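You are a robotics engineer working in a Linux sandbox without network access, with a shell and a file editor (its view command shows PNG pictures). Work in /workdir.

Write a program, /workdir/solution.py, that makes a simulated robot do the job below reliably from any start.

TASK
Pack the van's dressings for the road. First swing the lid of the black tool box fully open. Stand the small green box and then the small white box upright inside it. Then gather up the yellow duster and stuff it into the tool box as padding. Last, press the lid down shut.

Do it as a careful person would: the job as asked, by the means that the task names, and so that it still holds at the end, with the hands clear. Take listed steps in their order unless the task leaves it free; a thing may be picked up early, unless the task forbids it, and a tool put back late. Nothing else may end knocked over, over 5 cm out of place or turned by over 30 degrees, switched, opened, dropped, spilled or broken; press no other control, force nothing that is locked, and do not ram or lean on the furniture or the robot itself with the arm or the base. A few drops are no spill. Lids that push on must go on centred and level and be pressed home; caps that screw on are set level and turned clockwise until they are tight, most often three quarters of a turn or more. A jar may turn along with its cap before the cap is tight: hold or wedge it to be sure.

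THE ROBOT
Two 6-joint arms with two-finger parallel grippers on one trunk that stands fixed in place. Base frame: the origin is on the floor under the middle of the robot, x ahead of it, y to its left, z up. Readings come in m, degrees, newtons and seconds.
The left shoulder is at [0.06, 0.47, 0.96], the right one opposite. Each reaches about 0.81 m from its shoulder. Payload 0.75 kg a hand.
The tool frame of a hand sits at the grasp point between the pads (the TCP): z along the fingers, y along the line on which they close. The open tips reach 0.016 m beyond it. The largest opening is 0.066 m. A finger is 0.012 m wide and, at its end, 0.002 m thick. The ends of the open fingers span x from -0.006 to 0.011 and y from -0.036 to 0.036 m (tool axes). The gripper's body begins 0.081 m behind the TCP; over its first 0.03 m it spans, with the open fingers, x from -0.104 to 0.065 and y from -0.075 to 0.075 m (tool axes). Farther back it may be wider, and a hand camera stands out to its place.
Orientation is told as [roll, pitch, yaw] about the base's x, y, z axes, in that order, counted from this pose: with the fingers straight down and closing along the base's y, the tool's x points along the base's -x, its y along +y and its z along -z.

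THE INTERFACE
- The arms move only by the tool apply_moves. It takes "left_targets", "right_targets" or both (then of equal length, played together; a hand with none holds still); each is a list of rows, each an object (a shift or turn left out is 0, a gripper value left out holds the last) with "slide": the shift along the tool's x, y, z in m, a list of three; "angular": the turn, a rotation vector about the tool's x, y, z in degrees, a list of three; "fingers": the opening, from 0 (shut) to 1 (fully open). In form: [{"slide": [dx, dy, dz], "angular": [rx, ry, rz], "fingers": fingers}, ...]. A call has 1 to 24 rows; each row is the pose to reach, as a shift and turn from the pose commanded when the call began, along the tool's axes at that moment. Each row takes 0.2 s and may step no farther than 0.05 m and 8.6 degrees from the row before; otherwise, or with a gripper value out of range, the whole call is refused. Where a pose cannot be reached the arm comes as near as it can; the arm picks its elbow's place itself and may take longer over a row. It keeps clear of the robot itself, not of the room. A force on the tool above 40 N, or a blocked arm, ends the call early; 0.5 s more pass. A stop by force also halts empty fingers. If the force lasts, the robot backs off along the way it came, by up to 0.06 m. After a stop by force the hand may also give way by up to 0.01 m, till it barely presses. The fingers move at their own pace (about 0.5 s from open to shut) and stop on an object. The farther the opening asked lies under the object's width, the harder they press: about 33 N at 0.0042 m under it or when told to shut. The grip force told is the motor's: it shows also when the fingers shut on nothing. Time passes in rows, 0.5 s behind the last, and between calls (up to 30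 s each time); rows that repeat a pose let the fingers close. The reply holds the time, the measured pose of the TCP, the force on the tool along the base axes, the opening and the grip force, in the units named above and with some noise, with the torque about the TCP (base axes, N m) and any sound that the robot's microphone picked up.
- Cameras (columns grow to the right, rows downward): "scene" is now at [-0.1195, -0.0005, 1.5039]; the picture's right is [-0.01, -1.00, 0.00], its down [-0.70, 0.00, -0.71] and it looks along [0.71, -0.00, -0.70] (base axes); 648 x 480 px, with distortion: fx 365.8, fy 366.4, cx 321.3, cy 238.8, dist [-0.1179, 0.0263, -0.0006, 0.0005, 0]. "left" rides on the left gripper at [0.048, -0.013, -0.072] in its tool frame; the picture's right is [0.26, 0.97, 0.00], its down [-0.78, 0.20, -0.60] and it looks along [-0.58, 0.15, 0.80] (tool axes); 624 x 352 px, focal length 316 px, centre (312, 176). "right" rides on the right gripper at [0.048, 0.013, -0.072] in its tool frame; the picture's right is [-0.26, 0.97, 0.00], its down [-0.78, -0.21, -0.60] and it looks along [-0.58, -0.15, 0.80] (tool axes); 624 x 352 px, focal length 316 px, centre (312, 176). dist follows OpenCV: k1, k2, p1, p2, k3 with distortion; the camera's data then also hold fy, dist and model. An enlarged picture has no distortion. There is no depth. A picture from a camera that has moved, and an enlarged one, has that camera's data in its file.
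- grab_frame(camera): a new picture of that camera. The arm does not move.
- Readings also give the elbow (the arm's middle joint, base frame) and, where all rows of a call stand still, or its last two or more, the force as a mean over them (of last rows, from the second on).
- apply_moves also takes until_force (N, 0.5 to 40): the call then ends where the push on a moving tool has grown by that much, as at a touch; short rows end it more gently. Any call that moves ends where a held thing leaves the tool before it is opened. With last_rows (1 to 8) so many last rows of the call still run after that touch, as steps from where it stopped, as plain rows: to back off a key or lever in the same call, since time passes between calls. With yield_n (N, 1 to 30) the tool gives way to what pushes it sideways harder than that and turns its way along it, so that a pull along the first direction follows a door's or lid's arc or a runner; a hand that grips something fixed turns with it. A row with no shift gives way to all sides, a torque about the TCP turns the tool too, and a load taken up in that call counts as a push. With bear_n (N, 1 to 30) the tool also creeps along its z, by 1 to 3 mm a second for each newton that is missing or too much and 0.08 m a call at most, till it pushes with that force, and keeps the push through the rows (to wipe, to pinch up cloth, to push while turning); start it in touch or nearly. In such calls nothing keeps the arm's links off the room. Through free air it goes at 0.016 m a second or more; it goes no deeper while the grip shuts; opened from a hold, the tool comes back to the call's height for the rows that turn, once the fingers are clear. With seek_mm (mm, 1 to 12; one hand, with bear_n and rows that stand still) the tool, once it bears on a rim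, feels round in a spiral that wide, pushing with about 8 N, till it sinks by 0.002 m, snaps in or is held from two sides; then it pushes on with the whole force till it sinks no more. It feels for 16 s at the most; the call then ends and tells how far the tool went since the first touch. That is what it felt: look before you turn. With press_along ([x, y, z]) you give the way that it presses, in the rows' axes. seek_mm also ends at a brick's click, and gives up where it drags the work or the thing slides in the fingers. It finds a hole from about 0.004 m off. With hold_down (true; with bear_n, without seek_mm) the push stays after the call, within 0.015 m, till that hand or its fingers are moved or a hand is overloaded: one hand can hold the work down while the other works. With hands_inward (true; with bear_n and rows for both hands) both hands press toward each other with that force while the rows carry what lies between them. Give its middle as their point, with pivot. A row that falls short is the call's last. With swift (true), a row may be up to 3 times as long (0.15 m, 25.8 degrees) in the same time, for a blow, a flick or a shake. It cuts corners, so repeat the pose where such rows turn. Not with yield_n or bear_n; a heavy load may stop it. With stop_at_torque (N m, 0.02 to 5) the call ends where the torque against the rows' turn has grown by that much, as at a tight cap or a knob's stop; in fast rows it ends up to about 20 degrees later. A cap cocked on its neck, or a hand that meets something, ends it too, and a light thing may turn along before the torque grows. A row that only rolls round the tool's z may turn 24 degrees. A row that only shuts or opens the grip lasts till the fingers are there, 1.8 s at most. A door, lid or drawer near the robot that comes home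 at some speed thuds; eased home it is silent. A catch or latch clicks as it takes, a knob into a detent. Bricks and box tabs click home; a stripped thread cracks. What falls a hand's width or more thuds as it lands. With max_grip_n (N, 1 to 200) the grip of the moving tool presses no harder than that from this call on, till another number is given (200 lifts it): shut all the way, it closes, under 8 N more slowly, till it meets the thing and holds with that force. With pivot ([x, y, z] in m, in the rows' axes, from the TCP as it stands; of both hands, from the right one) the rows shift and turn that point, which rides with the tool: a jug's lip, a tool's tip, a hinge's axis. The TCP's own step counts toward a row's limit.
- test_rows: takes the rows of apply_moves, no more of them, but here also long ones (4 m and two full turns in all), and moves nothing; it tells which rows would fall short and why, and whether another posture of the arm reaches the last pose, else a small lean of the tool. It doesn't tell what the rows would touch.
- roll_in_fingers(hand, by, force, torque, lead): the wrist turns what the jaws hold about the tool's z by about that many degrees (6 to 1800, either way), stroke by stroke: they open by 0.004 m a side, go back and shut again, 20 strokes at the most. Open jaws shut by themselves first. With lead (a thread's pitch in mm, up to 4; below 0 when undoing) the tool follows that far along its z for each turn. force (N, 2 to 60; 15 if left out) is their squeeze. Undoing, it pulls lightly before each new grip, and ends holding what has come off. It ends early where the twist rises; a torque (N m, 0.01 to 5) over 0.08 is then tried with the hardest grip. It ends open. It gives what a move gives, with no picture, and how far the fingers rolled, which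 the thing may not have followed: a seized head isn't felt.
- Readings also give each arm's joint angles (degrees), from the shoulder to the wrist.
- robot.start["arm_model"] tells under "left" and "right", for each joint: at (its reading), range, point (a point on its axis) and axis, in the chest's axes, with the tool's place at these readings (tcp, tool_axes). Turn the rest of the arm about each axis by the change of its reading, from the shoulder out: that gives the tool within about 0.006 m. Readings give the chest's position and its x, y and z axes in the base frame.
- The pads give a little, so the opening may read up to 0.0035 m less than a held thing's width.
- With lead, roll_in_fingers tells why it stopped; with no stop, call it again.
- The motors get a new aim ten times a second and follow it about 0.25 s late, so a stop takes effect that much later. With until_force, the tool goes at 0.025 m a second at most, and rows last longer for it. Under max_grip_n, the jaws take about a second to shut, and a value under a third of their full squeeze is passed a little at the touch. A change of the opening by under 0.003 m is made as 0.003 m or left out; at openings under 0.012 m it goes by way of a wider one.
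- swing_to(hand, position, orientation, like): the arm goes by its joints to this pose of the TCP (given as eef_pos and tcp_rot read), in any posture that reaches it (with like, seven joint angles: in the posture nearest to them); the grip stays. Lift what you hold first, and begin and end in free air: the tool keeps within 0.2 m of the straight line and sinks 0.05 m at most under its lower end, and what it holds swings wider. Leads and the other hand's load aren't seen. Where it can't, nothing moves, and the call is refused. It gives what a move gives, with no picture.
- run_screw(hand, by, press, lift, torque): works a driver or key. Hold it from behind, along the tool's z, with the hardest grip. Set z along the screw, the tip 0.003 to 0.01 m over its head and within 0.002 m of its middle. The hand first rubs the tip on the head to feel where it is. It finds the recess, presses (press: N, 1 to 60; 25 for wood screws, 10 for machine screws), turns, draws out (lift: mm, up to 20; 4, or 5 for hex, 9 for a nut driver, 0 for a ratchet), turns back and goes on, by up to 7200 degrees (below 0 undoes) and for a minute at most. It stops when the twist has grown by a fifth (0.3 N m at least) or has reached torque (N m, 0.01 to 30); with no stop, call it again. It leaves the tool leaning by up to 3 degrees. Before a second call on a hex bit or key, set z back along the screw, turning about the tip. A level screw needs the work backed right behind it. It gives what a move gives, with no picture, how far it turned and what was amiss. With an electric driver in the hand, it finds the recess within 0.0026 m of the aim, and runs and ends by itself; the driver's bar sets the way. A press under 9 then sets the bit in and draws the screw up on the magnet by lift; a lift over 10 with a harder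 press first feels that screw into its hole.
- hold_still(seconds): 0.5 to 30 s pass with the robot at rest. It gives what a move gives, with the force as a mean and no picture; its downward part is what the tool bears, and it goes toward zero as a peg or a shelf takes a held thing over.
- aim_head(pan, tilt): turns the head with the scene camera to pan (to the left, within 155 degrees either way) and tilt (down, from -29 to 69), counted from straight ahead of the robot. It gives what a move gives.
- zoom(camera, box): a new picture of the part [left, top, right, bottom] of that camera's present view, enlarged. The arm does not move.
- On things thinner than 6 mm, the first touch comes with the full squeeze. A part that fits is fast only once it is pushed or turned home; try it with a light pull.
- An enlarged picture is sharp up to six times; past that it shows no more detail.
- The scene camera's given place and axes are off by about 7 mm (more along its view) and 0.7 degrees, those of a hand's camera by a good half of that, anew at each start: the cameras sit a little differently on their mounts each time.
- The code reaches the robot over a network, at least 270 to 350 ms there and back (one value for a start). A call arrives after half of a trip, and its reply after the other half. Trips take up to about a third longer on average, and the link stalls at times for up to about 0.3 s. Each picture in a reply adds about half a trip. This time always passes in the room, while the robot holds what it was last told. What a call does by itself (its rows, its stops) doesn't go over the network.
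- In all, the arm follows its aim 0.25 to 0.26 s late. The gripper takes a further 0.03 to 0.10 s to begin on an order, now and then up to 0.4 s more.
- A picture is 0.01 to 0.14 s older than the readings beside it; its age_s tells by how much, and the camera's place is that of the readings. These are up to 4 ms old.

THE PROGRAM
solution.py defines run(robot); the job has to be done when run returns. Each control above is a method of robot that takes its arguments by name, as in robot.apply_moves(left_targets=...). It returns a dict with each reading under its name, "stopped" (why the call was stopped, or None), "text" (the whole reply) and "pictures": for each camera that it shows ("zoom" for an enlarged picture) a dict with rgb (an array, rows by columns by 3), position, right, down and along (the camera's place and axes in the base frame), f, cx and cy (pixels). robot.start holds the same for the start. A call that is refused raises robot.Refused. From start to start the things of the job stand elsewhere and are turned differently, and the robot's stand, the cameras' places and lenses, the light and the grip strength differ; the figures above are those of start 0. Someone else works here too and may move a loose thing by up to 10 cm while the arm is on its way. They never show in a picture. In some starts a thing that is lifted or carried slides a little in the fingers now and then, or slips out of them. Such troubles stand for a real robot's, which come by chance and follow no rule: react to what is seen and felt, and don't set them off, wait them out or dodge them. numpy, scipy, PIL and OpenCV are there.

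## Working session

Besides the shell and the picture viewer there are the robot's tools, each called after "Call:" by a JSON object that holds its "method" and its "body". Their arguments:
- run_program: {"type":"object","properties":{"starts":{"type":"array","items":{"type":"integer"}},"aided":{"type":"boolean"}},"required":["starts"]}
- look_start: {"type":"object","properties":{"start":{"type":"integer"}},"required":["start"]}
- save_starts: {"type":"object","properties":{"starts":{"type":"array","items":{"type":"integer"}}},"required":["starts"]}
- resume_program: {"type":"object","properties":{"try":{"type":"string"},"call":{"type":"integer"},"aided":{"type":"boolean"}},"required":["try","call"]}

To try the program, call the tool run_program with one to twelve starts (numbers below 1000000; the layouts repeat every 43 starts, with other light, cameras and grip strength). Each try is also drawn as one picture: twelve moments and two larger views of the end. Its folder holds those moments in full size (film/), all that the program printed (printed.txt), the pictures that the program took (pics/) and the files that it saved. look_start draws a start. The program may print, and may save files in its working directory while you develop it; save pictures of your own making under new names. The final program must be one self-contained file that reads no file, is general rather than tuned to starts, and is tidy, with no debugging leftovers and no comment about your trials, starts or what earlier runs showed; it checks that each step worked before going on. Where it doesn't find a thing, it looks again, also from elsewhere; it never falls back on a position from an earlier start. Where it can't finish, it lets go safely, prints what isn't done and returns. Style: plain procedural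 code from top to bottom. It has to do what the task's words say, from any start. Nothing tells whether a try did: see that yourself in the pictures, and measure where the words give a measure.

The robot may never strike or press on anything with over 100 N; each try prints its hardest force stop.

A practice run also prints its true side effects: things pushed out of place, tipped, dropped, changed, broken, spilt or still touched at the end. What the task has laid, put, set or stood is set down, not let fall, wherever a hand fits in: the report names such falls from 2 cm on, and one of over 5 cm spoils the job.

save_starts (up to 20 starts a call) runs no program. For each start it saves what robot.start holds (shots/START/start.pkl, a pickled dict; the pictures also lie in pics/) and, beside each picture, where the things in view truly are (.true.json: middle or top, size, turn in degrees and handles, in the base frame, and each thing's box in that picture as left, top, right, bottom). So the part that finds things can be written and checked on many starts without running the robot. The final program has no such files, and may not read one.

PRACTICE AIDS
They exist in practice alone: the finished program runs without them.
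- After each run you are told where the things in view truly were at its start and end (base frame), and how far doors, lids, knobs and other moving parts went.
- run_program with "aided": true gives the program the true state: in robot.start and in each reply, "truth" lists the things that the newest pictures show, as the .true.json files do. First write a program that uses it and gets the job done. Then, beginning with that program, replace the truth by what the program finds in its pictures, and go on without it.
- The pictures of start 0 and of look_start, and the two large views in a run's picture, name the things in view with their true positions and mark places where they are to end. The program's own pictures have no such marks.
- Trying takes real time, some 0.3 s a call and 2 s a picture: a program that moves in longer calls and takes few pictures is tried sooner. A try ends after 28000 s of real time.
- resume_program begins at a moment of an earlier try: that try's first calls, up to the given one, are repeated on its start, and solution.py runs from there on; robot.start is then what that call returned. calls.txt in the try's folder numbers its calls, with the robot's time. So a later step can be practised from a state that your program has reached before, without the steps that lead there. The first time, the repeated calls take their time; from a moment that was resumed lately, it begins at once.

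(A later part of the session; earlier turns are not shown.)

```bash
cd /workdir; ls; ls runs | tail -20; wc -l src/*.py; cat src/g_steps.py
```

```text
dev
pics
runs
shots
solution.py
src
src_old1
src_old2
src_old3
src_old4
src_old5
start0
027_start162
027_start163
027_start164
027_start165
027_start166
027_start167
027_start168
027_start169
028_start119
028_start131
028_start135
028_start137
028_start170
028_start171
029_start119
029_start131
029_start137
029_start152
029_start166
029_start170
   53 src/a_head.py
  236 src/b_geom.py
   68 src/c_path.py
  151 src/d_move.py
  328 src/e_plan.py
  424 src/f_see.py
  393 src/g_steps.py
 1653 total


# ---------------------------------------------------------------- getting about

def attempts(job, count, what):
    """Count the tries at a step; later ones choose their poses with more variety."""
    for attempt in range(count):
        job["variety"] = 0.003 * attempt
        yield attempt
    raise Failed(what)


def park(job, sides=SHOULDER, lid_angles=()):
    """Send arms home, clear of the lid also at angles to which it may have swung."""
    blocks = obstacles(job) + [b for angle in lid_angles for b in lid_blocks(job["box"], angle)]
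    for side in sides:
        if not any(stride(job[side]["q"], HOME) < 0.01 or travel(job, side, HOME, blocks) for _ in range(4)):
            raise Failed(f"the {side} arm is held back")


def approach(job, plan, opening, alone=True, **options):
    """Bring the plan's arm to its first pose, as a rule with the other arm out of the way."""
    if not fits(job, plan):
        return False
    side = plan["side"]
    if alone:
        park(job, [OTHER[side]])
    if abs(opening - job[side]["opening"]) > 0.002:
        set_fingers(job, side, opening)
    if not travel(job, side, joints_for(side, *plan["poses"][0]), **options):
        return False
    settle(job, side)
    return True


def shift_box(job, distance):
    plan = plan_box_shift(job, distance)
    if approach(job, plan, 0.0):
        slide_through(job, plan["side"], plan["poses"][1:], 0.008)
        back = shifted(plan["poses"][-1], (-0.035 * np.sign(distance), 0, 0))
        slide_through(job, plan["side"], [back, shifted(back, 0.05 * UP)])
        job["box"][0] += distance
    park(job)
    see_box(job)


# ---------------------------------------------------------------- opening the lid

def lid_overlap(job):
    """How far the fully open lid would reach into the pegboard."""
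    corners = [(s * x, y, LID_DEPTH + z) for s in (-1, 1) for x, y, z in ((0.197, LID_REACH, 0), (0.07, 0.117, 0.033))]
    return lid_point(job["box"], LID_OPEN, corners)[:, 0].max() - job["back"] - 0.02


def open_lid(job):
    """Push the lid past its balance, and draw the box nearer if the pegboard holds the lid back."""
    for attempt in attempts(job, 6, "the lid is not fully open"):
        overlap, before = lid_overlap(job), job["box"][0]
        lacking = max(overlap, 0.11 * (LID_OPEN - job["lid"])) if overlap > -0.012 else 0
        if job["lid"] < rad(80) or job["lid"] < rad(95) and lacking == 0:
            plan = plan_lid_push(job, np.linspace(job["lid"], max(rad(86 + 3 * attempt), job["lid"] + rad(12)), 3))
            if approach(job, plan, 0.0):
                slide_through(job, plan["side"], plan["poses"][1:], 0.014)
                slide_through(job, plan["side"], plan["poses"][::-1], 0.035)
            park(job, lid_angles=[rad(87), LID_OPEN])
            see_box(job)
        elif lacking > 0.005 and job["drawn"] < 0.04:
            shift_box(job, -lacking - 0.012)
            job["drawn"] += before - job["box"][0]
        else:
            job["lid"] = LID_OPEN
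            return


# ---------------------------------------------------------------- the cartons

def views_of(job, point, count):
    """Bring a hand's camera to different places over a point, and yield a picture from each."""
    sights = []
    for _ in range(count):
        plan = plan_look(job, point, sights)
        if approach(job, plan, WIDEST):
            sights.append(plan["poses"][0][1] @ SIGHT)
            yield look(job, plan["side"])


def peer_at(job, name, point, count=1):
    """Look for a carton near a point from close by, and once more if it is off the middle of the picture."""
    if not any(measure_carton(job, name, view, point, by_hand=True) for view in views_of(job, point, count)):
        return False
    found = job["cartons"][name]["centre"]
    return np.linalg.norm(found - point) < 0.03 or any(
        measure_carton(job, name, view, found, by_hand=True) for view in views_of(job, found, 2))


def find_carton(job, name):
    """Look for a carton where it was last seen, then everywhere: from the head, then from close by."""
    park(job)
    see_box(job)
    last = [job["cartons"][name]["centre"]] if name in job["cartons"] else []
    if not (any(spot_carton(job, name, point) or peer_at(job, name, point, 3) for point in last)
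            or any(park(job) or spot_carton(job, name, point) for point in wide_places(job))
            or any(peer_at(job, name, point) for point in close_places(job))):
        raise Failed(f"the {name} box is not seen, or lies too flat to be gripped")


def holds_carton(job, side):
    return 0.033 < grip_width(job, side) < 0.047


def line_up(job, name, pick):
    """Bring the open hand before the carton, and follow it till the hand's camera finds it where expected.
    False if it is not seen, or so far off that the grip has to be chosen anew."""
    side, plan = pick["side"], plan_peek(job, name, pick)
    planned = expected = pick_pose(job["cartons"][name], pick)
    if not approach(job, plan, pick["opening"]):
        return False
    offset = (plan["poses"][0][0] - planned[0]) @ planned[1]
    for _ in range(3):
        if not measure_carton(job, name, look(job, side), job["cartons"][name]["centre"], by_hand=True):
            break
        pose = pick_pose(job["cartons"][name], pick)
        if alike(pose, expected, 0.012, rad(10)):
            return True
        if not alike(pose, planned, 0.035, rad(20)):
            break
        expected = pose
        reach(job, side, shifted(pose, own=offset))
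        settle(job, side)
    return False


def take_carton(job, name, pick):
    """Grip the carton and lift it a little."""
    if not line_up(job, name, pick):
        return False
    side, pose = pick["side"], pick_pose(job["cartons"][name], pick)
    before = shifted(pose, own=(0, 0, -0.05))
    if not reach(job, side, before):
        return False
    settle(job, side)
    if reach(job, side, shifted(pose, own=(0, 0, -0.012)), 0.008) and reach(job, side, pose, 0.008, 0.006):
        settle(job, side)
        set_fingers(job, side, 0.0, max_grip_n=12)
        if holds_carton(job, side):
            reach(job, side, shifted(pose, 0.04 * UP))
        if holds_carton(job, side):
            return True
    set_fingers(job, side, pick["opening"])
    reach(job, side, before)
    return False


def stand_carton(job, name, plan, leeway):
    """Carry the held carton to its place, set it down by feel, let go and rise.
    It stays in the hand if it comes to rest too high by more than the leeway, as on something else."""
    side, pick, pose = plan["side"], plan["pick"], plan["poses"][-1]
    balls = carton_balls(CARTONS[name])
    balls[:, :3] = (balls[:, :3] - UP * CARTONS[name][2] / 2 - pick["point"]) @ pick["held"]
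    if not (approach(job, plan, 0.0, blocks=obstacles(job, [name]), load={"balls": balls, "hangs": False}, pace=0.025)
            and holds_carton(job, side)):
        return
    if all(reach(job, side, shifted(pose, height * UP), 0.012) for height in (0.06, 0.028)):
        bear(job, side, -UP, 3, 16)
        take_over(job, side)
        if pose_now(job, side)[0][2] < pose[0][2] + leeway:
            set_fingers(job, side, RELEASE)
            job["cartons"][name] = plan["carton"]
    reach(job, side, plan["poses"][0])


def set_down(job, name, plan):
    """Stand the held carton down; if that fails, look at the box again and choose a place anew.
    One that rests high in more than one place has only slid down in the fingers."""
    side = plan["side"]
    for attempt in attempts(job, 5, f"the {name} box cannot be set down"):
        stand_carton(job, name, plan, 0.04 if attempt else 0.02)
        if not holds_carton(job, side):
            return
        see_box(job)
        tried = carton_top(plan["carton"])
        on_deck = plan["carton"]["centre"][2] < TABLE_Z
        tops, frames, cost = deck_spots(name, side, plan["pick"]) if on_deck else box_spots(job, name)
        cost = cost + 0.02 * (np.linalg.norm(tops - tried, axis=-1) < 0.04)
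        plan = {**plan, **plan_placing(job, side, name, (tops, frames, cost), [plan["pick"]])}


def pack_carton(job, name):
    for _ in attempts(job, 8, f"the {name} box does not stand in the tool box"):
        plan = plan_transfer(job, name)
        if fits(job, plan) and take_carton(job, name, plan["pick"]):
            set_down(job, name, plan)
        find_carton(job, name)
        if in_box(job["box"], job["cartons"][name]["centre"]) and upright(job["cartons"][name]):
            return


# ---------------------------------------------------------------- the duster

CLOTH = {"balls": np.array([(0, 0, -0.06, 0.035), (0, 0, -0.12, 0.04), (0, 0, -0.18, 0.035)]), "hangs": True}


def holds_cloth(job, side):
    return grip_width(job, side) > 0.0008


def take_duster(job, plan, force):
    """Press the open fingertips on the cloth, pinch up a fold and lift it till it hangs."""
    if not approach(job, plan, WIDEST):
        return False
    side, (above, touch) = plan["side"], plan["poses"][:2]
    slide_through(job, side, [shifted(touch, 0.008 * UP)])
    bear(job, side, -UP, force, 10)
    job[side]["opening"] = 0.0
    bear(job, side, -UP, force, 7, max_grip_n=200)
    take_over(job, side)
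    if holds_cloth(job, side):
        slide_through(job, side, plan["poses"][2:], 0.02)
        return True
    reach(job, side, shifted(touch, 0.015 * UP))
    set_fingers(job, side, WIDEST)
    reach(job, side, above)
    return False


def lower_duster(job, plan):
    """Let the hanging cloth come to rest over the box, lower it in and let go."""
    side = plan["side"]
    for _ in attempts(job, 4, "the duster cannot be brought over the tool box"):
        if approach(job, plan, 0.0, load=CLOTH, pace=0.025):
            break
    call(job, "hold_still", seconds=1)
    slide_through(job, side, plan["poses"][1:], 0.012)
    set_fingers(job, side, 0.03)
    slide_through(job, side, plan["poses"][-2:0:-1], 0.015)


def fetch_duster(job, point, force):
    """Carry the duster from a point into the box, with the arm that has the most room for it."""
    lifts = [plan_duster_lift(job, side, point) for side in SHOULDER]
    plans = [(lift, plan_duster_drop(job, lift["side"])) for lift in lifts if fits(job, lift)]
    if plans:
        lift, drop = max(plans, key=lambda pair: pair[0]["score"] + pair[1]["score"])
        if fits(job, drop) and take_duster(job, lift, force):
            lower_duster(job, drop)
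            job["padded"] = drop["poses"][-1][0]


def check_duster(job):
    """Whether the duster is seen in the box, and a point where it hangs over the rim, if there is one."""
    point = np.array([*job.get("padded", job["box"])[:2], TABLE_Z + BOX_HEIGHT])
    seen = False
    for view in itertools.chain([zoom_on(job, point, 0.6)], views_of(job, point, 2)):
        inside, astray = cloth_at_box(job, view)
        seen |= len(inside) > 60
        if len(astray) > 12:
            return seen, astray[np.argmin(np.linalg.norm(astray - np.median(astray, 0), axis=-1))]
    return seen, None


def tuck_in(job, point):
    plan = plan_tuck(job, point)
    if approach(job, plan, 0.0):
        slide_through(job, plan["side"], plan["poses"][1:], 0.012)
        reach(job, plan["side"], plan["poses"][0])


def search_duster(job):
    """Look from close by at the table, also where the tool box hides it from the head."""
    points = (spot_duster(job, view) for place in close_places(job) for view in views_of(job, place, 1))
    return next((point for point in points if point is not None), None)


def pack_duster(job):
    for attempt in attempts(job, 10, "the duster is not all in the tool box"):
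        park(job)
        see_box(job)
        point = spot_duster(job, look(job, "scene"))
        if point is None:
            seen, astray = check_duster(job)
            if seen and astray is None:
                return
            point = None if seen else search_duster(job)
            if point is None and astray is not None:
                tuck_in(job, astray)
        if point is not None:
            fetch_duster(job, point, min(20 + 3 * attempt, 29))


# ---------------------------------------------------------------- shutting the lid

def draw_lid(job, plan):
    """Pinch the lid and turn it almost to its balance, bearing down a little so that the box stays."""
    side, poses = plan["side"], plan["poses"]
    reach(job, side, poses[1], 0.015)
    settle(job, side)
    set_fingers(job, side, 0.0, max_grip_n=20)
    way = [shifted(pose, -0.005 * UP) for pose in poses[1:4]]
    for _ in range(4):
        if grip_width(job, side) < 0.002:
            break
        slide_through(job, side, way, 0.014)
        see_box(job)
        if abs(job["lid"] - LID_HELD) < rad(2.5):
            return True
        shift = lid_point(job["box"], LID_HELD, (0, 0.16, 0)) - lid_point(job["box"], job["lid"], (0, 0.16, 0))
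        way = [shifted(tool_pose(side, job[side]["q"]), shift)]
    return False


def lower_lid(job):
    """Push the lid past its balance from behind. Where no finger fits there, one hand first draws it
    forward for the other, and leaves before it falls: a falling lid would catch on the fingers."""
    push = plan_lid_push(job, np.linspace(job["lid"], min(LID_FALLS, job["lid"] - rad(15)), 4))
    pinch = max((plan_lid_pinch(job, side) for side in SHOULDER), key=lambda plan: plan["score"])
    if push["room"] > min(0.015, pinch["room"]) or job["lid"] < rad(85):
        ready = approach(job, push, 0.0)
    elif ready := approach(job, pinch, RELEASE):
        holder = pinch["side"]
        ready = draw_lid(job, pinch)
        push = plan_lid_push(job, np.linspace(job["lid"], LID_FALLS, 3), holder)
        ready = ready and approach(job, push, 0.0, alone=False)
        set_fingers(job, holder, RELEASE)
        reach(job, holder, shifted(tool_pose(holder, job[holder]["q"]), -0.005 * UP, (0, 0, -0.06)))
        park(job, [holder], [LID_OPEN])
    if ready:
        slide_through(job, push["side"], push["poses"][1:], 0.016)
        job["lid"] = 0.0


def press_lid(job, force):
    plan = plan_lid_press(job)
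    if not approach(job, plan, 0.0):
        return False
    side, (above, touch) = plan["side"], plan["poses"]
    slide_through(job, side, [shifted(touch, 0.004 * UP)], 0.012)
    bear(job, side, -UP, force, 18)
    take_over(job, side)
    slide_through(job, side, [above])
    return job["clicked"]


def shut_lid(job):
    job["clicked"], force = False, 18
    stood = job["box"][0] + job["drawn"]
    for _ in attempts(job, 8, "the lid is not pressed shut"):
        park(job)
        see_box(job)
        if job["lid"] > rad(25):
            lower_lid(job)
        elif job["drawn"] > 0:
            shift_box(job, np.clip(stood - job["box"][0], 0, 0.05) + 0.008)
            job["drawn"] = 0
        elif press_lid(job, 10 if job["clicked"] else force):
            return
        else:
            force = 30


# ---------------------------------------------------------------- the job

def let_go(job, side):
    """Set down whatever the hand holds, right below it, and open the fingers."""
    if job[side]["opening"] == 0 and holds_cloth(job, side):
        position, axes = pose_now(job, side)
        for _ in range(4):
            bear(job, side, -UP, 3, 24)
        take_over(job, side)
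        set_fingers(job, side, RELEASE)
        slide_through(job, side, [(position, axes)])


def run(robot):
    job = {"robot": robot, "reply": robot.start, "left": {"opening": WIDEST}, "right": {"opening": WIDEST},
           "mount": np.zeros(6), "cartons": {}, "drawn": 0.0, "clicked": False, "variety": 0.0,
           "random": np.random.default_rng(0)}
    try:
        for side in SHOULDER:
            take_over(job, side)
        survey(job)
        open_lid(job)
        for name in CARTONS:
            find_carton(job, name)
        job["end"] = choose_end(job)
        for name in CARTONS:
            pack_carton(job, name)
        pack_duster(job)
        shut_lid(job)
        park(job)
    except Failed as failure:
        print("Not done:", failure)
        for side in SHOULDER:
            let_go(job, side)
```

```bash
cd /workdir; cat src/a_head.py src/b_geom.py src/c_path.py src/d_move.py
```

```text
"""Pack the van's dressings: open the tool box, stand two cartons in it, add the duster, shut it.

Lengths are in metres and angles in radians. A pose is a pair (position, axes) in the base frame.
The tool box's own frame has x along its length and y towards its hinge. A point of the lid is
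given as (along the hinge, out from the hinge, up from the lid's rim).
"""
import functools
import itertools

import cv2
import numpy as np
from scipy import ndimage
from scipy.spatial.transform import Rotation

rad = np.radians
UP = np.array([0.0, 0.0, 1.0])
FINGERS_DOWN = np.diag([-1.0, 1.0, -1.0])

TABLE_Z = 0.88
TABLE_DEPTH = 0.365
BOX_HALF = np.array([0.197, 0.1])
BOX_HEIGHT = 0.123
BOX_FLOOR = 0.004
HINGE = np.array([0.0, 0.106, 0.124])
LID_REACH = 0.207
LID_DEPTH = 0.05
LID_OPEN = rad(105)
LID_POISED = rad(67)
LID_HELD = rad(72)
LID_FALLS = rad(52)
CARTONS = {"green": np.array([0.066, 0.04, 0.065]), "white": np.array([0.066, 0.04, 0.08])}

SHOULDER = {"left": np.array([0.06, 0.47, 0.96]), "right": np.array([0.06, -0.47, 0.96])}
OTHER = {"left": "right", "right": "left"}
UPPER_ARM = np.array([0.06, 0.0, 0.3])
FOREARM = 0.3
HAND = 0.2
TIP = 0.016
WIDEST = 0.066
DECK_Z = 0.833
DECK_MIDDLE = np.array([-0.0315, 0.0, DECK_Z - 0.001])
DECK_HALF = np.array([0.2095, 0.602, 0.001])
MOUNT_ERROR = np.array([0.007, 0.007, 0.007, 0.012, 0.012, 0.012])
HOME = rad([0, -19.3, 91, 0, 109, 0])
EYE = np.array([0.048, 0.0, -0.072])
SIGHT = np.array([-0.5, 0.0, 0.866])
LOOK = (0.02, 0, -0.065)
JOINT_LOW = rad([-110, -60, 24, -150, 14, -166])
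JOINT_HIGH = rad([110, 62, 152, 150, 118, 166])


class Failed(Exception):
    """A step that cannot be finished."""


# ---------------------------------------------------------------- geometry

def turn(axis, angle):
    """Rotation matrices about x (0), y (1) or z (2), for one angle or an array of them."""
    angle = np.asarray(angle, float)
    i, j = (axis + 1) % 3, (axis + 2) % 3
    m = np.zeros(angle.shape + (3, 3))
    m[..., axis, axis] = 1
    m[..., i, i] = m[..., j, j] = np.cos(angle)
    m[..., j, i] = np.sin(angle)
    m[..., i, j] = -np.sin(angle)
    return m


def apply(axes, vectors):
    return (axes @ np.asarray(vectors, float)[..., None])[..., 0]


def alike(a, b, distance, angle):
    return np.linalg.norm(a[0] - b[0]) < distance and Rotation.from_matrix(a[1].T @ b[1]).magnitude() < angle


def grid(*values):
    """All combinations of the values, one flat array for each argument."""
    return [v.ravel() for v in np.meshgrid(*values, indexing="ij")]


def tool_axes(heading, tilt, roll=0.0):
    """Fingers tilted from straight down towards a heading, then rolled about their own line."""
    return turn(2, heading) @ turn(1, -np.asarray(tilt)) @ FINGERS_DOWN @ turn(2, roll)


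def ground(x):
    """The height of what a thing at this x stands on: the robot's deck or the table."""
    return np.where(x < DECK_MIDDLE[0] + DECK_HALF[0], DECK_Z, TABLE_Z)


def box_pose(box):
    return np.array([box[0], box[1], TABLE_Z]), turn(2, box[2])


def box_point(box, points):
    origin, axes = box_pose(box)
    return origin + apply(axes, points)


def in_box_frame(box, points):
    origin, axes = box_pose(box)
    return (points - origin) @ axes


def in_box(box, points, margin=0.0):
    return np.all(np.abs(in_box_frame(box, points)[..., :2]) < BOX_HALF + margin, -1)


def lid_pose(box, angle):
    """The hinge's middle and the lid's axes; the second axis runs from the hinge to the front."""
    return box_point(box, HINGE), turn(2, box[2]) @ turn(0, -np.asarray(angle)) @ turn(2, np.pi)


def lid_point(box, angle, points):
    origin, axes = lid_pose(box, angle)
    return origin + apply(axes, points)


# ---------------------------------------------------------------- the arms

def link_poses(side, q):
    """Poses of upper arm, forearm, lower forearm, wrist and tool for rows of joint angles."""
    upper = turn(2, q[..., 0]) @ turn(1, q[..., 1])
    fore = upper @ turn(1, q[..., 2] - np.pi / 2)
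    lower = fore @ turn(0, q[..., 3])
    wrist = lower @ turn(1, q[..., 4])
    tool = wrist @ turn(0, q[..., 5]) @ turn(1, np.pi / 2)
    elbow = SHOULDER[side] + upper @ UPPER_ARM
    centre = elbow + FOREARM * fore[..., 0]
    shoulder = np.broadcast_to(SHOULDER[side], elbow.shape)
    return [(shoulder, upper), (elbow, fore), (centre, lower), (centre, wrist),
            (centre + HAND * tool[..., 2], tool)]


def tool_pose(side, q):
    return link_poses(side, np.asarray(q))[-1]


def joints_for(side, position, axes):
    """Elbow-up joint angles for tool poses; out of reach, the elbow comes out beyond its limit."""
    arm = position - HAND * axes[..., 2] - SHOULDER[side]
    out, up = np.hypot(arm[..., 0], arm[..., 1]), arm[..., 2]
    length = np.linalg.norm(UPPER_ARM)
    span = np.minimum(np.hypot(out, up), length + FOREARM)
    rise = np.arctan2(up, out) + np.arccos(
        np.clip((length ** 2 + span ** 2 - FOREARM ** 2) / (2 * length * span), -1, 1))
    slope = np.arctan2(up - length * np.sin(rise), out - length * np.cos(rise))
    waist = np.arctan2(arm[..., 1], arm[..., 0])
    shoulder = np.arctan2(UPPER_ARM[2], UPPER_ARM[0]) - rise
    m = np.swapaxes(turn(2, waist) @ turn(1, -slope), -1, -2) @ axes @ turn(1, -np.pi / 2)
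    return np.stack([waist, shoulder, np.pi / 2 - shoulder - slope,
                     np.arctan2(m[..., 1, 0], -m[..., 2, 0]), np.arccos(np.clip(m[..., 0, 0], -1, 1)),
                     np.arctan2(m[..., 0, 1], m[..., 0, 2])], -1)


def within_limits(q):
    bracket_on_forearm = (np.abs(q[..., 5]) > rad(105)) & (q[..., 4] > rad(100))
    return np.all((q > JOINT_LOW) & (q < JOINT_HIGH), -1) & ~bracket_on_forearm


def finger_balls(opening):
    """Balls (x, y, z, radius) in the tool frame that cover both fingers."""
    slices = [(0.002, 0.001, 0.012, 0.004), (0.005, 0.003, 0.002, 0.005), (0.008, 0.006, -0.011, 0.007),
              (0.011, 0.011, -0.026, 0.009), (0.015, 0.019, -0.046, 0.012), (0.012, 0.02, -0.067, 0.012)]
    return np.array([(0.001 + a * x, b * (opening / 2 + y), z, r)
                     for x, y, z, r in slices for a in (-1, 1) for b in (-1, 1)])


LINK_BALLS = [
    np.array([(0, 0, z, 0.026) for z in (0.14, 0.18, 0.22)]
             + [(x, y, 0.29, 0.034) for x in (0.0, 0.045) for y in (-0.022, 0.022)]),
    np.array([(x, y, 0, 0.029) for x in (0.02, 0.055) for y in (-0.022, 0.022)]
             + [(x, 0, 0, 0.024) for x in (0.09, 0.115, 0.14, 0.165, 0.19)]),
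    np.array([(x, y, 0, 0.026) for x in (-0.078, -0.052, -0.026, 0.0) for y in (-0.016, 0.016)]),
    np.array([(x, y, 0, 0.024) for x in (0.025, 0.05) for y in (-0.014, 0.014)]),
    np.array([(x * (0.021 - 0.18 * abs(y)), y, -0.092, 0.013)
              for x in (-1, 1) for y in (-0.064, -0.043, -0.021, 0.0, 0.021, 0.043, 0.064)]
             + [(0.054, -0.014, -0.08, 0.014), (0.054, 0.014, -0.08, 0.014), (-0.012, 0, -0.12, 0.028),
                (-0.058, 0, -0.132, 0.016), (-0.092, 0, -0.122, 0.03)])]


def arm_balls(side, q, opening, load=None):
    """Centres and radii of the balls that cover the arm, then the fingers, then any load."""
    poses = link_poses(side, q)
    parts = list(zip(poses, LINK_BALLS))
    if opening is not None:
        parts.append((poses[-1], finger_balls(opening)))
    if load is not None:
        parts.append(((poses[-1][0], np.eye(3)) if load["hangs"] else poses[-1], load["balls"]))
    centres = [p[..., None, :] + balls[:, :3] @ np.swapaxes(axes, -1, -2) for (p, axes), balls in parts]
    return np.concatenate(centres, -2), np.concatenate([balls[:, 3] for _, balls in parts])


# ---------------------------------------------------------------- obstacles

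def block(pose, low, high):
    """A cuboid as (centre, axes, half size), from two opposite corners in a frame."""
    low, high = np.array(low, float), np.array(high, float)
    return pose[0] + pose[1] @ (low + high) / 2, pose[1], np.abs(high - low) / 2


def room_blocks(world):
    """The table, the pegboard with its hooks and what hangs on them, and the robot's own trunk."""
    base = (np.zeros(3), np.eye(3))
    back = world["back"]
    return [block(base, (back - TABLE_DEPTH, -2, 0), (2, 2, TABLE_Z)),
            block(base, (back - 0.014, -2, TABLE_Z + 0.21), (2, 2, 3)),
            block(base, (back - 0.08, -2, TABLE_Z + 0.4), (2, -0.1, 3)),
            block(base, (back - 0.08, -2, TABLE_Z + 0.46), (2, 2, 3)),
            block(base, (back + 0.01, -2, 0), (2, 2, 3)),
            block(base, (-1, -0.15, 0), (-0.03, 0.15, 3))]


def tub_blocks(box):
    pose = box_pose(box)
    x, y = BOX_HALF
    return ([block(pose, (s * (x - 0.008), -y, 0), (s * x, y, BOX_HEIGHT)) for s in (-1, 1)]
            + [block(pose, (-x, s * (y - 0.008), 0), (x, s * (y + 0.003), BOX_HEIGHT)) for s in (-1, 1)])


def lid_blocks(box, angle, hollow=False):
    """The lid's shell (or just its top and front), its carrying handle and its two latch plates."""
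    pose = lid_pose(box, angle)
    x = BOX_HALF[0]
    shell = [(0.003, LID_DEPTH - 0.005), (LID_REACH - 0.006, 0)] if hollow else [(0.003, 0)]
    return ([block(pose, (-x, y, z), (x, LID_REACH, LID_DEPTH)) for y, z in shell]
            + [block(pose, (-0.07, 0.095, LID_DEPTH), (0.07, 0.117, LID_DEPTH + 0.033))]
            + [block(pose, (s * 0.09, LID_REACH, -0.013), (s * 0.135, LID_REACH + 0.005, 0.025)) for s in (-1, 1)])


def arm_blocks(side, q):
    return [block(pose, (balls[:, :3] - balls[:, 3:]).min(0), (balls[:, :3] + balls[:, 3:]).max(0))
            for pose, balls in zip(link_poses(side, q), LINK_BALLS)]


def carton_block(carton):
    return carton["centre"], carton["axes"], carton["size"] / 2


def upright(carton):
    return carton["axes"][2, 2] > 0.9


def carton_balls(size):
    """Balls that fill a carton, about its middle."""
    return np.array([(*(np.array(corner) * (size / 2 - 0.009)), 0.011)
                     for corner in itertools.product((-1, 0, 1), (-1, 1), (-1, 0, 1))])


def carton_points(carton):
    return carton["centre"] + carton_balls(carton["size"])[:, :3] @ carton["axes"].T


def obstacles(world, without=()):
    blocks = room_blocks(world)
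    if "tub" not in without:
        blocks += tub_blocks(world["box"])
    if "lid" not in without:
        blocks += lid_blocks(world["box"], world["lid"])
    return blocks + [carton_block(c) for name, c in world["cartons"].items() if name not in without]


def distance_to(blocks, centres, radii):
    """The least gap between any ball and any block, for each row of balls."""
    centres = centres.astype(np.float32)
    gaps = np.full(centres.shape[:-1], 9, np.float32)
    for middle, axes, half in blocks:
        d = np.abs((centres - np.float32(middle)) @ np.float32(axes)) - np.float32(half)
        deepest = np.maximum(np.maximum(d[..., 0], d[..., 1]), d[..., 2])
        np.maximum(d, 0, out=d)
        np.minimum(gaps, np.sqrt(np.einsum("...i,...i", d, d)) + np.minimum(deepest, 0), out=gaps)
    return (gaps - radii).min(-1)


def clearance(side, q, blocks, opening, load=None):
    """Free room round the arm for rows of joint angles; -1 where the joints are out of range."""
    q = np.atleast_2d(q)
    room = np.full(len(q), -1.0)
    good = np.flatnonzero(within_limits(q))
    for i in range(0, len(good), 500):
        rows = good[i:i + 500]
        centres, radii = arm_balls(side, q[rows], opening, load)
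        hand = slice(len(LINK_BALLS[0]) + len(LINK_BALLS[1]), None)
        own_base = np.linalg.norm(centres[:, hand] - SHOULDER[side], axis=-1) - radii[hand] - 0.1
        room[rows] = np.min([distance_to(blocks, centres, radii), own_base.min(-1),
                             (centres[..., 2] - radii).min(-1) - DECK_Z], 0)
    return room


# ---------------------------------------------------------------- paths

LEVER = np.array([0.5, 0.5, 0.35, 0.15, 0.2, 0.15])


def stride(a, b):
    """About how far the hand travels between two sets of joint angles."""
    return np.linalg.norm((a - b) * LEVER, axis=-1)


def between(a, b, step):
    return np.linspace(a, b, int(np.ceil(stride(a, b) / step)) + 1)[1:]


def grow_trees(start, goal, free, rng, tries):
    """Join two postures by growing a random tree from each; None if they do not meet."""
    trees = [[[start]], [[goal]]]
    for i in range(tries):
        target = start + rng.uniform() * (goal - start) + rng.normal(size=6) * rad([18, 22, 22, 35, 28, 35])
        target = np.clip(target, JOINT_LOW + 0.02, JOINT_HIGH - 0.02)
        ends = {}
        for k in (i % 2, 1 - i % 2):
            branch = trees[k][np.argmin(stride(np.array([b[-1] for b in trees[k]]), target))]
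            steps = between(branch[-1], target, 0.012)
            passed = int(np.cumprod(free(steps)).sum())
            if passed == 0:
                break
            trees[k] += [branch + [steps[n]] for n in range(passed - 1, -1, -6)]
            ends[k] = branch + [steps[passed - 1]]
            target = steps[passed - 1]
            if len(ends) == 2 and passed == len(steps):
                return ends[0] + ends[1][-2::-1]
    return None


def shorten(path, free, rng):
    for _ in range(40):
        dense = np.vstack([path[:1]] + [between(a, b, 0.02) for a, b in zip(path, path[1:])])
        i, j = np.sort(rng.choice(len(dense), 2, replace=False))
        if free(between(dense[i], dense[j], 0.012)).all():
            path = list(dense[:i + 1]) + list(dense[j:])
    return path


def plan_path(start, goal, room, rng):
    """Postures from start to goal with as wide a berth as can be found, or None."""
    at_start, at_goal = room(np.array([start, goal])) - 0.003
    for margin, tries in ((0.04, 200), (0.028, 300), (0.019, 500), (0.012, 1000), (0.005, 1500), (-0.002, 1500)):
        def free(q):
            need = np.minimum(at_start + 0.15 * stride(q, start), at_goal + 0.15 * stride(q, goal))
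            return room(q) >= np.minimum(need, margin)

        if stride(start, goal) < 0.005 or free(between(start, goal, 0.012)).all():
            return [start, goal]
        path = grow_trees(start, goal, free, rng, tries)
        if path is not None:
            return shorten(path, free, rng)
    return None


def straight(side, a, b, step=0.008):
    """Postures that carry the tool along a straight line from pose a to pose b."""
    spin = Rotation.from_matrix(a[1].T @ b[1]).as_rotvec()
    count = int(np.ceil(max(np.linalg.norm(b[0] - a[0]) / step, np.linalg.norm(spin) / rad(3), 1)))
    t = np.linspace(0, 1, count + 1)[:, None]
    return joints_for(side, a[0] + t * (b[0] - a[0]), a[1] @ Rotation.from_rotvec(t * spin).as_matrix())


# ---------------------------------------------------------------- moving

def call(job, control, **arguments):
    reply = getattr(job["robot"], control)(**arguments)
    job["clicked"] |= "click" in reply["text"]
    if "t" in reply:
        job["reply"] = reply
    return reply


def reading_signs(side):
    return np.array([1, 1, 1, 1, 1, 1] if side == "right" else [-1, 1, 1, -1, 1, -1])


def joints_now(job, side):
    return rad(np.delete(job["reply"][side + "_joint angles"], 2)) * reading_signs(side)


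def pose_now(job, side):
    return tool_pose(side, joints_now(job, side))


def grip_width(job, side):
    return job["reply"][side + "_grip_width"]


def lead(side, q, slack):
    """How far a command has to run ahead of each joint, against friction and the arm's weight."""
    reach = np.linalg.norm((tool_pose(side, q)[0] - SHOULDER[side])[:2])
    return rad(slack * [0.2, 0.4 + reach, 0.55, 0.1, 0.3, 0.1] - [0, 2.5 * reach, 0, 0, 0, 0])


def take_over(job, side):
    """Command the posture that the arm is in, so that later rows count from a known pose."""
    arm = job[side]
    q = joints_now(job, side)
    arm.update(q=q, slack=np.zeros(6), trim=np.zeros(6), sent=q + lead(side, q, np.zeros(6)))
    position, axes = tool_pose(side, arm["sent"])
    try:
        call(job, "swing_to", hand=side, position=position.tolist(),
             orientation=Rotation.from_matrix(axes @ FINGERS_DOWN).as_euler("xyz", degrees=True).tolist(),
             like=list(job["reply"][side + "_joint angles"]))
    except job["robot"].Refused:
        arm["sent"] = q


def rows_to(job, side, commands):
    origin, axes = tool_pose(side, job[side]["sent"])
    positions, turns = tool_pose(side, commands)
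    spins = Rotation.from_matrix(axes.T @ turns).as_rotvec(degrees=True)
    return [{"slide": slide.tolist(), "angular": spin.tolist(), "fingers": job[side]["opening"] / WIDEST}
            for slide, spin in zip((positions - origin) @ axes, spins)]


def send(job, side, commands, **options):
    """Play joint commands as rows. False if the arm was stopped or fell short."""
    arm = job[side]
    rows = []
    for command in commands:
        last = rows[-1] if rows else arm["sent"]
        (p0, a0), (p1, a1) = tool_pose(side, last), tool_pose(side, command)
        parts = max(np.linalg.norm(p1 - p0) / 0.045, Rotation.from_matrix(a0.T @ a1).magnitude() / rad(7.8), 1)
        rows += list(np.linspace(last, command, int(np.ceil(parts)) + 1)[1:])
    for i in range(0, len(rows), 24):
        batch = np.array(rows[i:i + 24])
        reply = call(job, "apply_moves", **{side + "_targets": rows_to(job, side, batch)}, **options)
        arm["sent"] = batch[-1]
        if reply["stopped"] or "out of reach" in reply["text"]:
            take_over(job, side)
            return False
    return True


def follow(job, side, path, pace=0.03, **options):
    """Move through the postures, about `pace` for each row."""
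    arm = job[side]
    path = np.vstack([arm["q"], path])
    along = np.concatenate([[0], np.cumsum(stride(path[1:], path[:-1]))])
    marks = np.linspace(0, along[-1], int(along[-1] / pace) + 2)[1:]
    commands = []
    for q in np.stack([np.interp(marks, along, joint) for joint in path.T], -1):
        arm["slack"] = np.clip(arm["slack"] + (q - arm["q"]) / rad(0.4), -1, 1)
        arm["trim"] = arm["trim"] * np.exp(-stride(q, arm["q"]) / 0.2)
        arm["q"] = q
        commands.append(q + lead(side, q, arm["slack"]) + arm["trim"])
    return send(job, side, commands + commands[-1:], **options)


def lag(job, side):
    return np.linalg.norm(pose_now(job, side)[0] - tool_pose(side, job[side]["q"])[0])


def settle(job, side, within=0.003):
    """Take out what is left between the wanted and the measured posture."""
    arm = job[side]
    for _ in range(3):
        if lag(job, side) < within:
            return
        miss = arm["q"] - joints_now(job, side)
        way = np.sign(miss) * (np.abs(miss) * LEVER > 0.0012)
        arm["trim"] = arm["trim"] + np.clip(miss, -0.02, 0.02) * (way * arm["slack"] > 0.9)
        arm["slack"] = np.where(way != 0, way, arm["slack"])
        send(job, side, [arm["q"] + lead(side, arm["q"], arm["slack"]) + arm["trim"]] * 2)


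def slide_through(job, side, poses, pace=0.025, **options):
    """Carry the tool from pose to pose on straight lines, without a halt."""
    poses = [tool_pose(side, job[side]["q"])] + list(poses)
    path = np.vstack([straight(side, a, b) for a, b in zip(poses, poses[1:])])
    usable = np.all((path > JOINT_LOW - rad(6)) & (path < JOINT_HIGH + rad(4)), -1)
    usable[1:] &= stride(path[1:], path[:-1]) < 0.1
    count = int(np.cumprod(usable).sum())
    return count > 1 and follow(job, side, path[1:count], pace, **options) and count == len(path)


def pressing(job, side, way, force):
    """The options that make a move push along a direction with that force."""
    return {"bear_n": force, "press_along": (way @ tool_pose(side, job[side]["sent"])[1]).tolist()}


def bear(job, side, way, force, rows, **options):
    """Creep along a direction till the tool pushes with that force."""
    return send(job, side, [job[side]["sent"]] * rows, **pressing(job, side, way, force), **options)


def reach(job, side, pose, pace=0.025, within=0.012):
    """Slide to a pose, also past a stop that the joints' friction causes. False if the tool is held back."""
    for _ in range(3):
        way = pose[0] - pose_now(job, side)[0]
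        through = slide_through(job, side, [pose], pace)
        left = pose[0] - pose_now(job, side)[0]
        if through:
            return np.linalg.norm(left) < (within if left @ way > 0 else 0.02)
        if np.linalg.norm(way) - np.linalg.norm(left) < 0.004:
            break
    return False


def set_fingers(job, side, opening, **options):
    job[side]["opening"] = opening
    return send(job, side, [job[side]["sent"]] * 2, **options)


def travel(job, side, goal, blocks=None, load=None, pace=0.045):
    """Go to a posture by a way that clears everything. False if there is none, or the arm is stopped."""
    blocks = (blocks or obstacles(job)) + arm_blocks(OTHER[side], job[OTHER[side]]["q"])
    opening = grip_width(job, side)
    path = plan_path(job[side]["q"], goal, lambda q: clearance(side, q, blocks, opening, load), job["random"])
    return path is not None and follow(job, side, np.array(path), pace)
```

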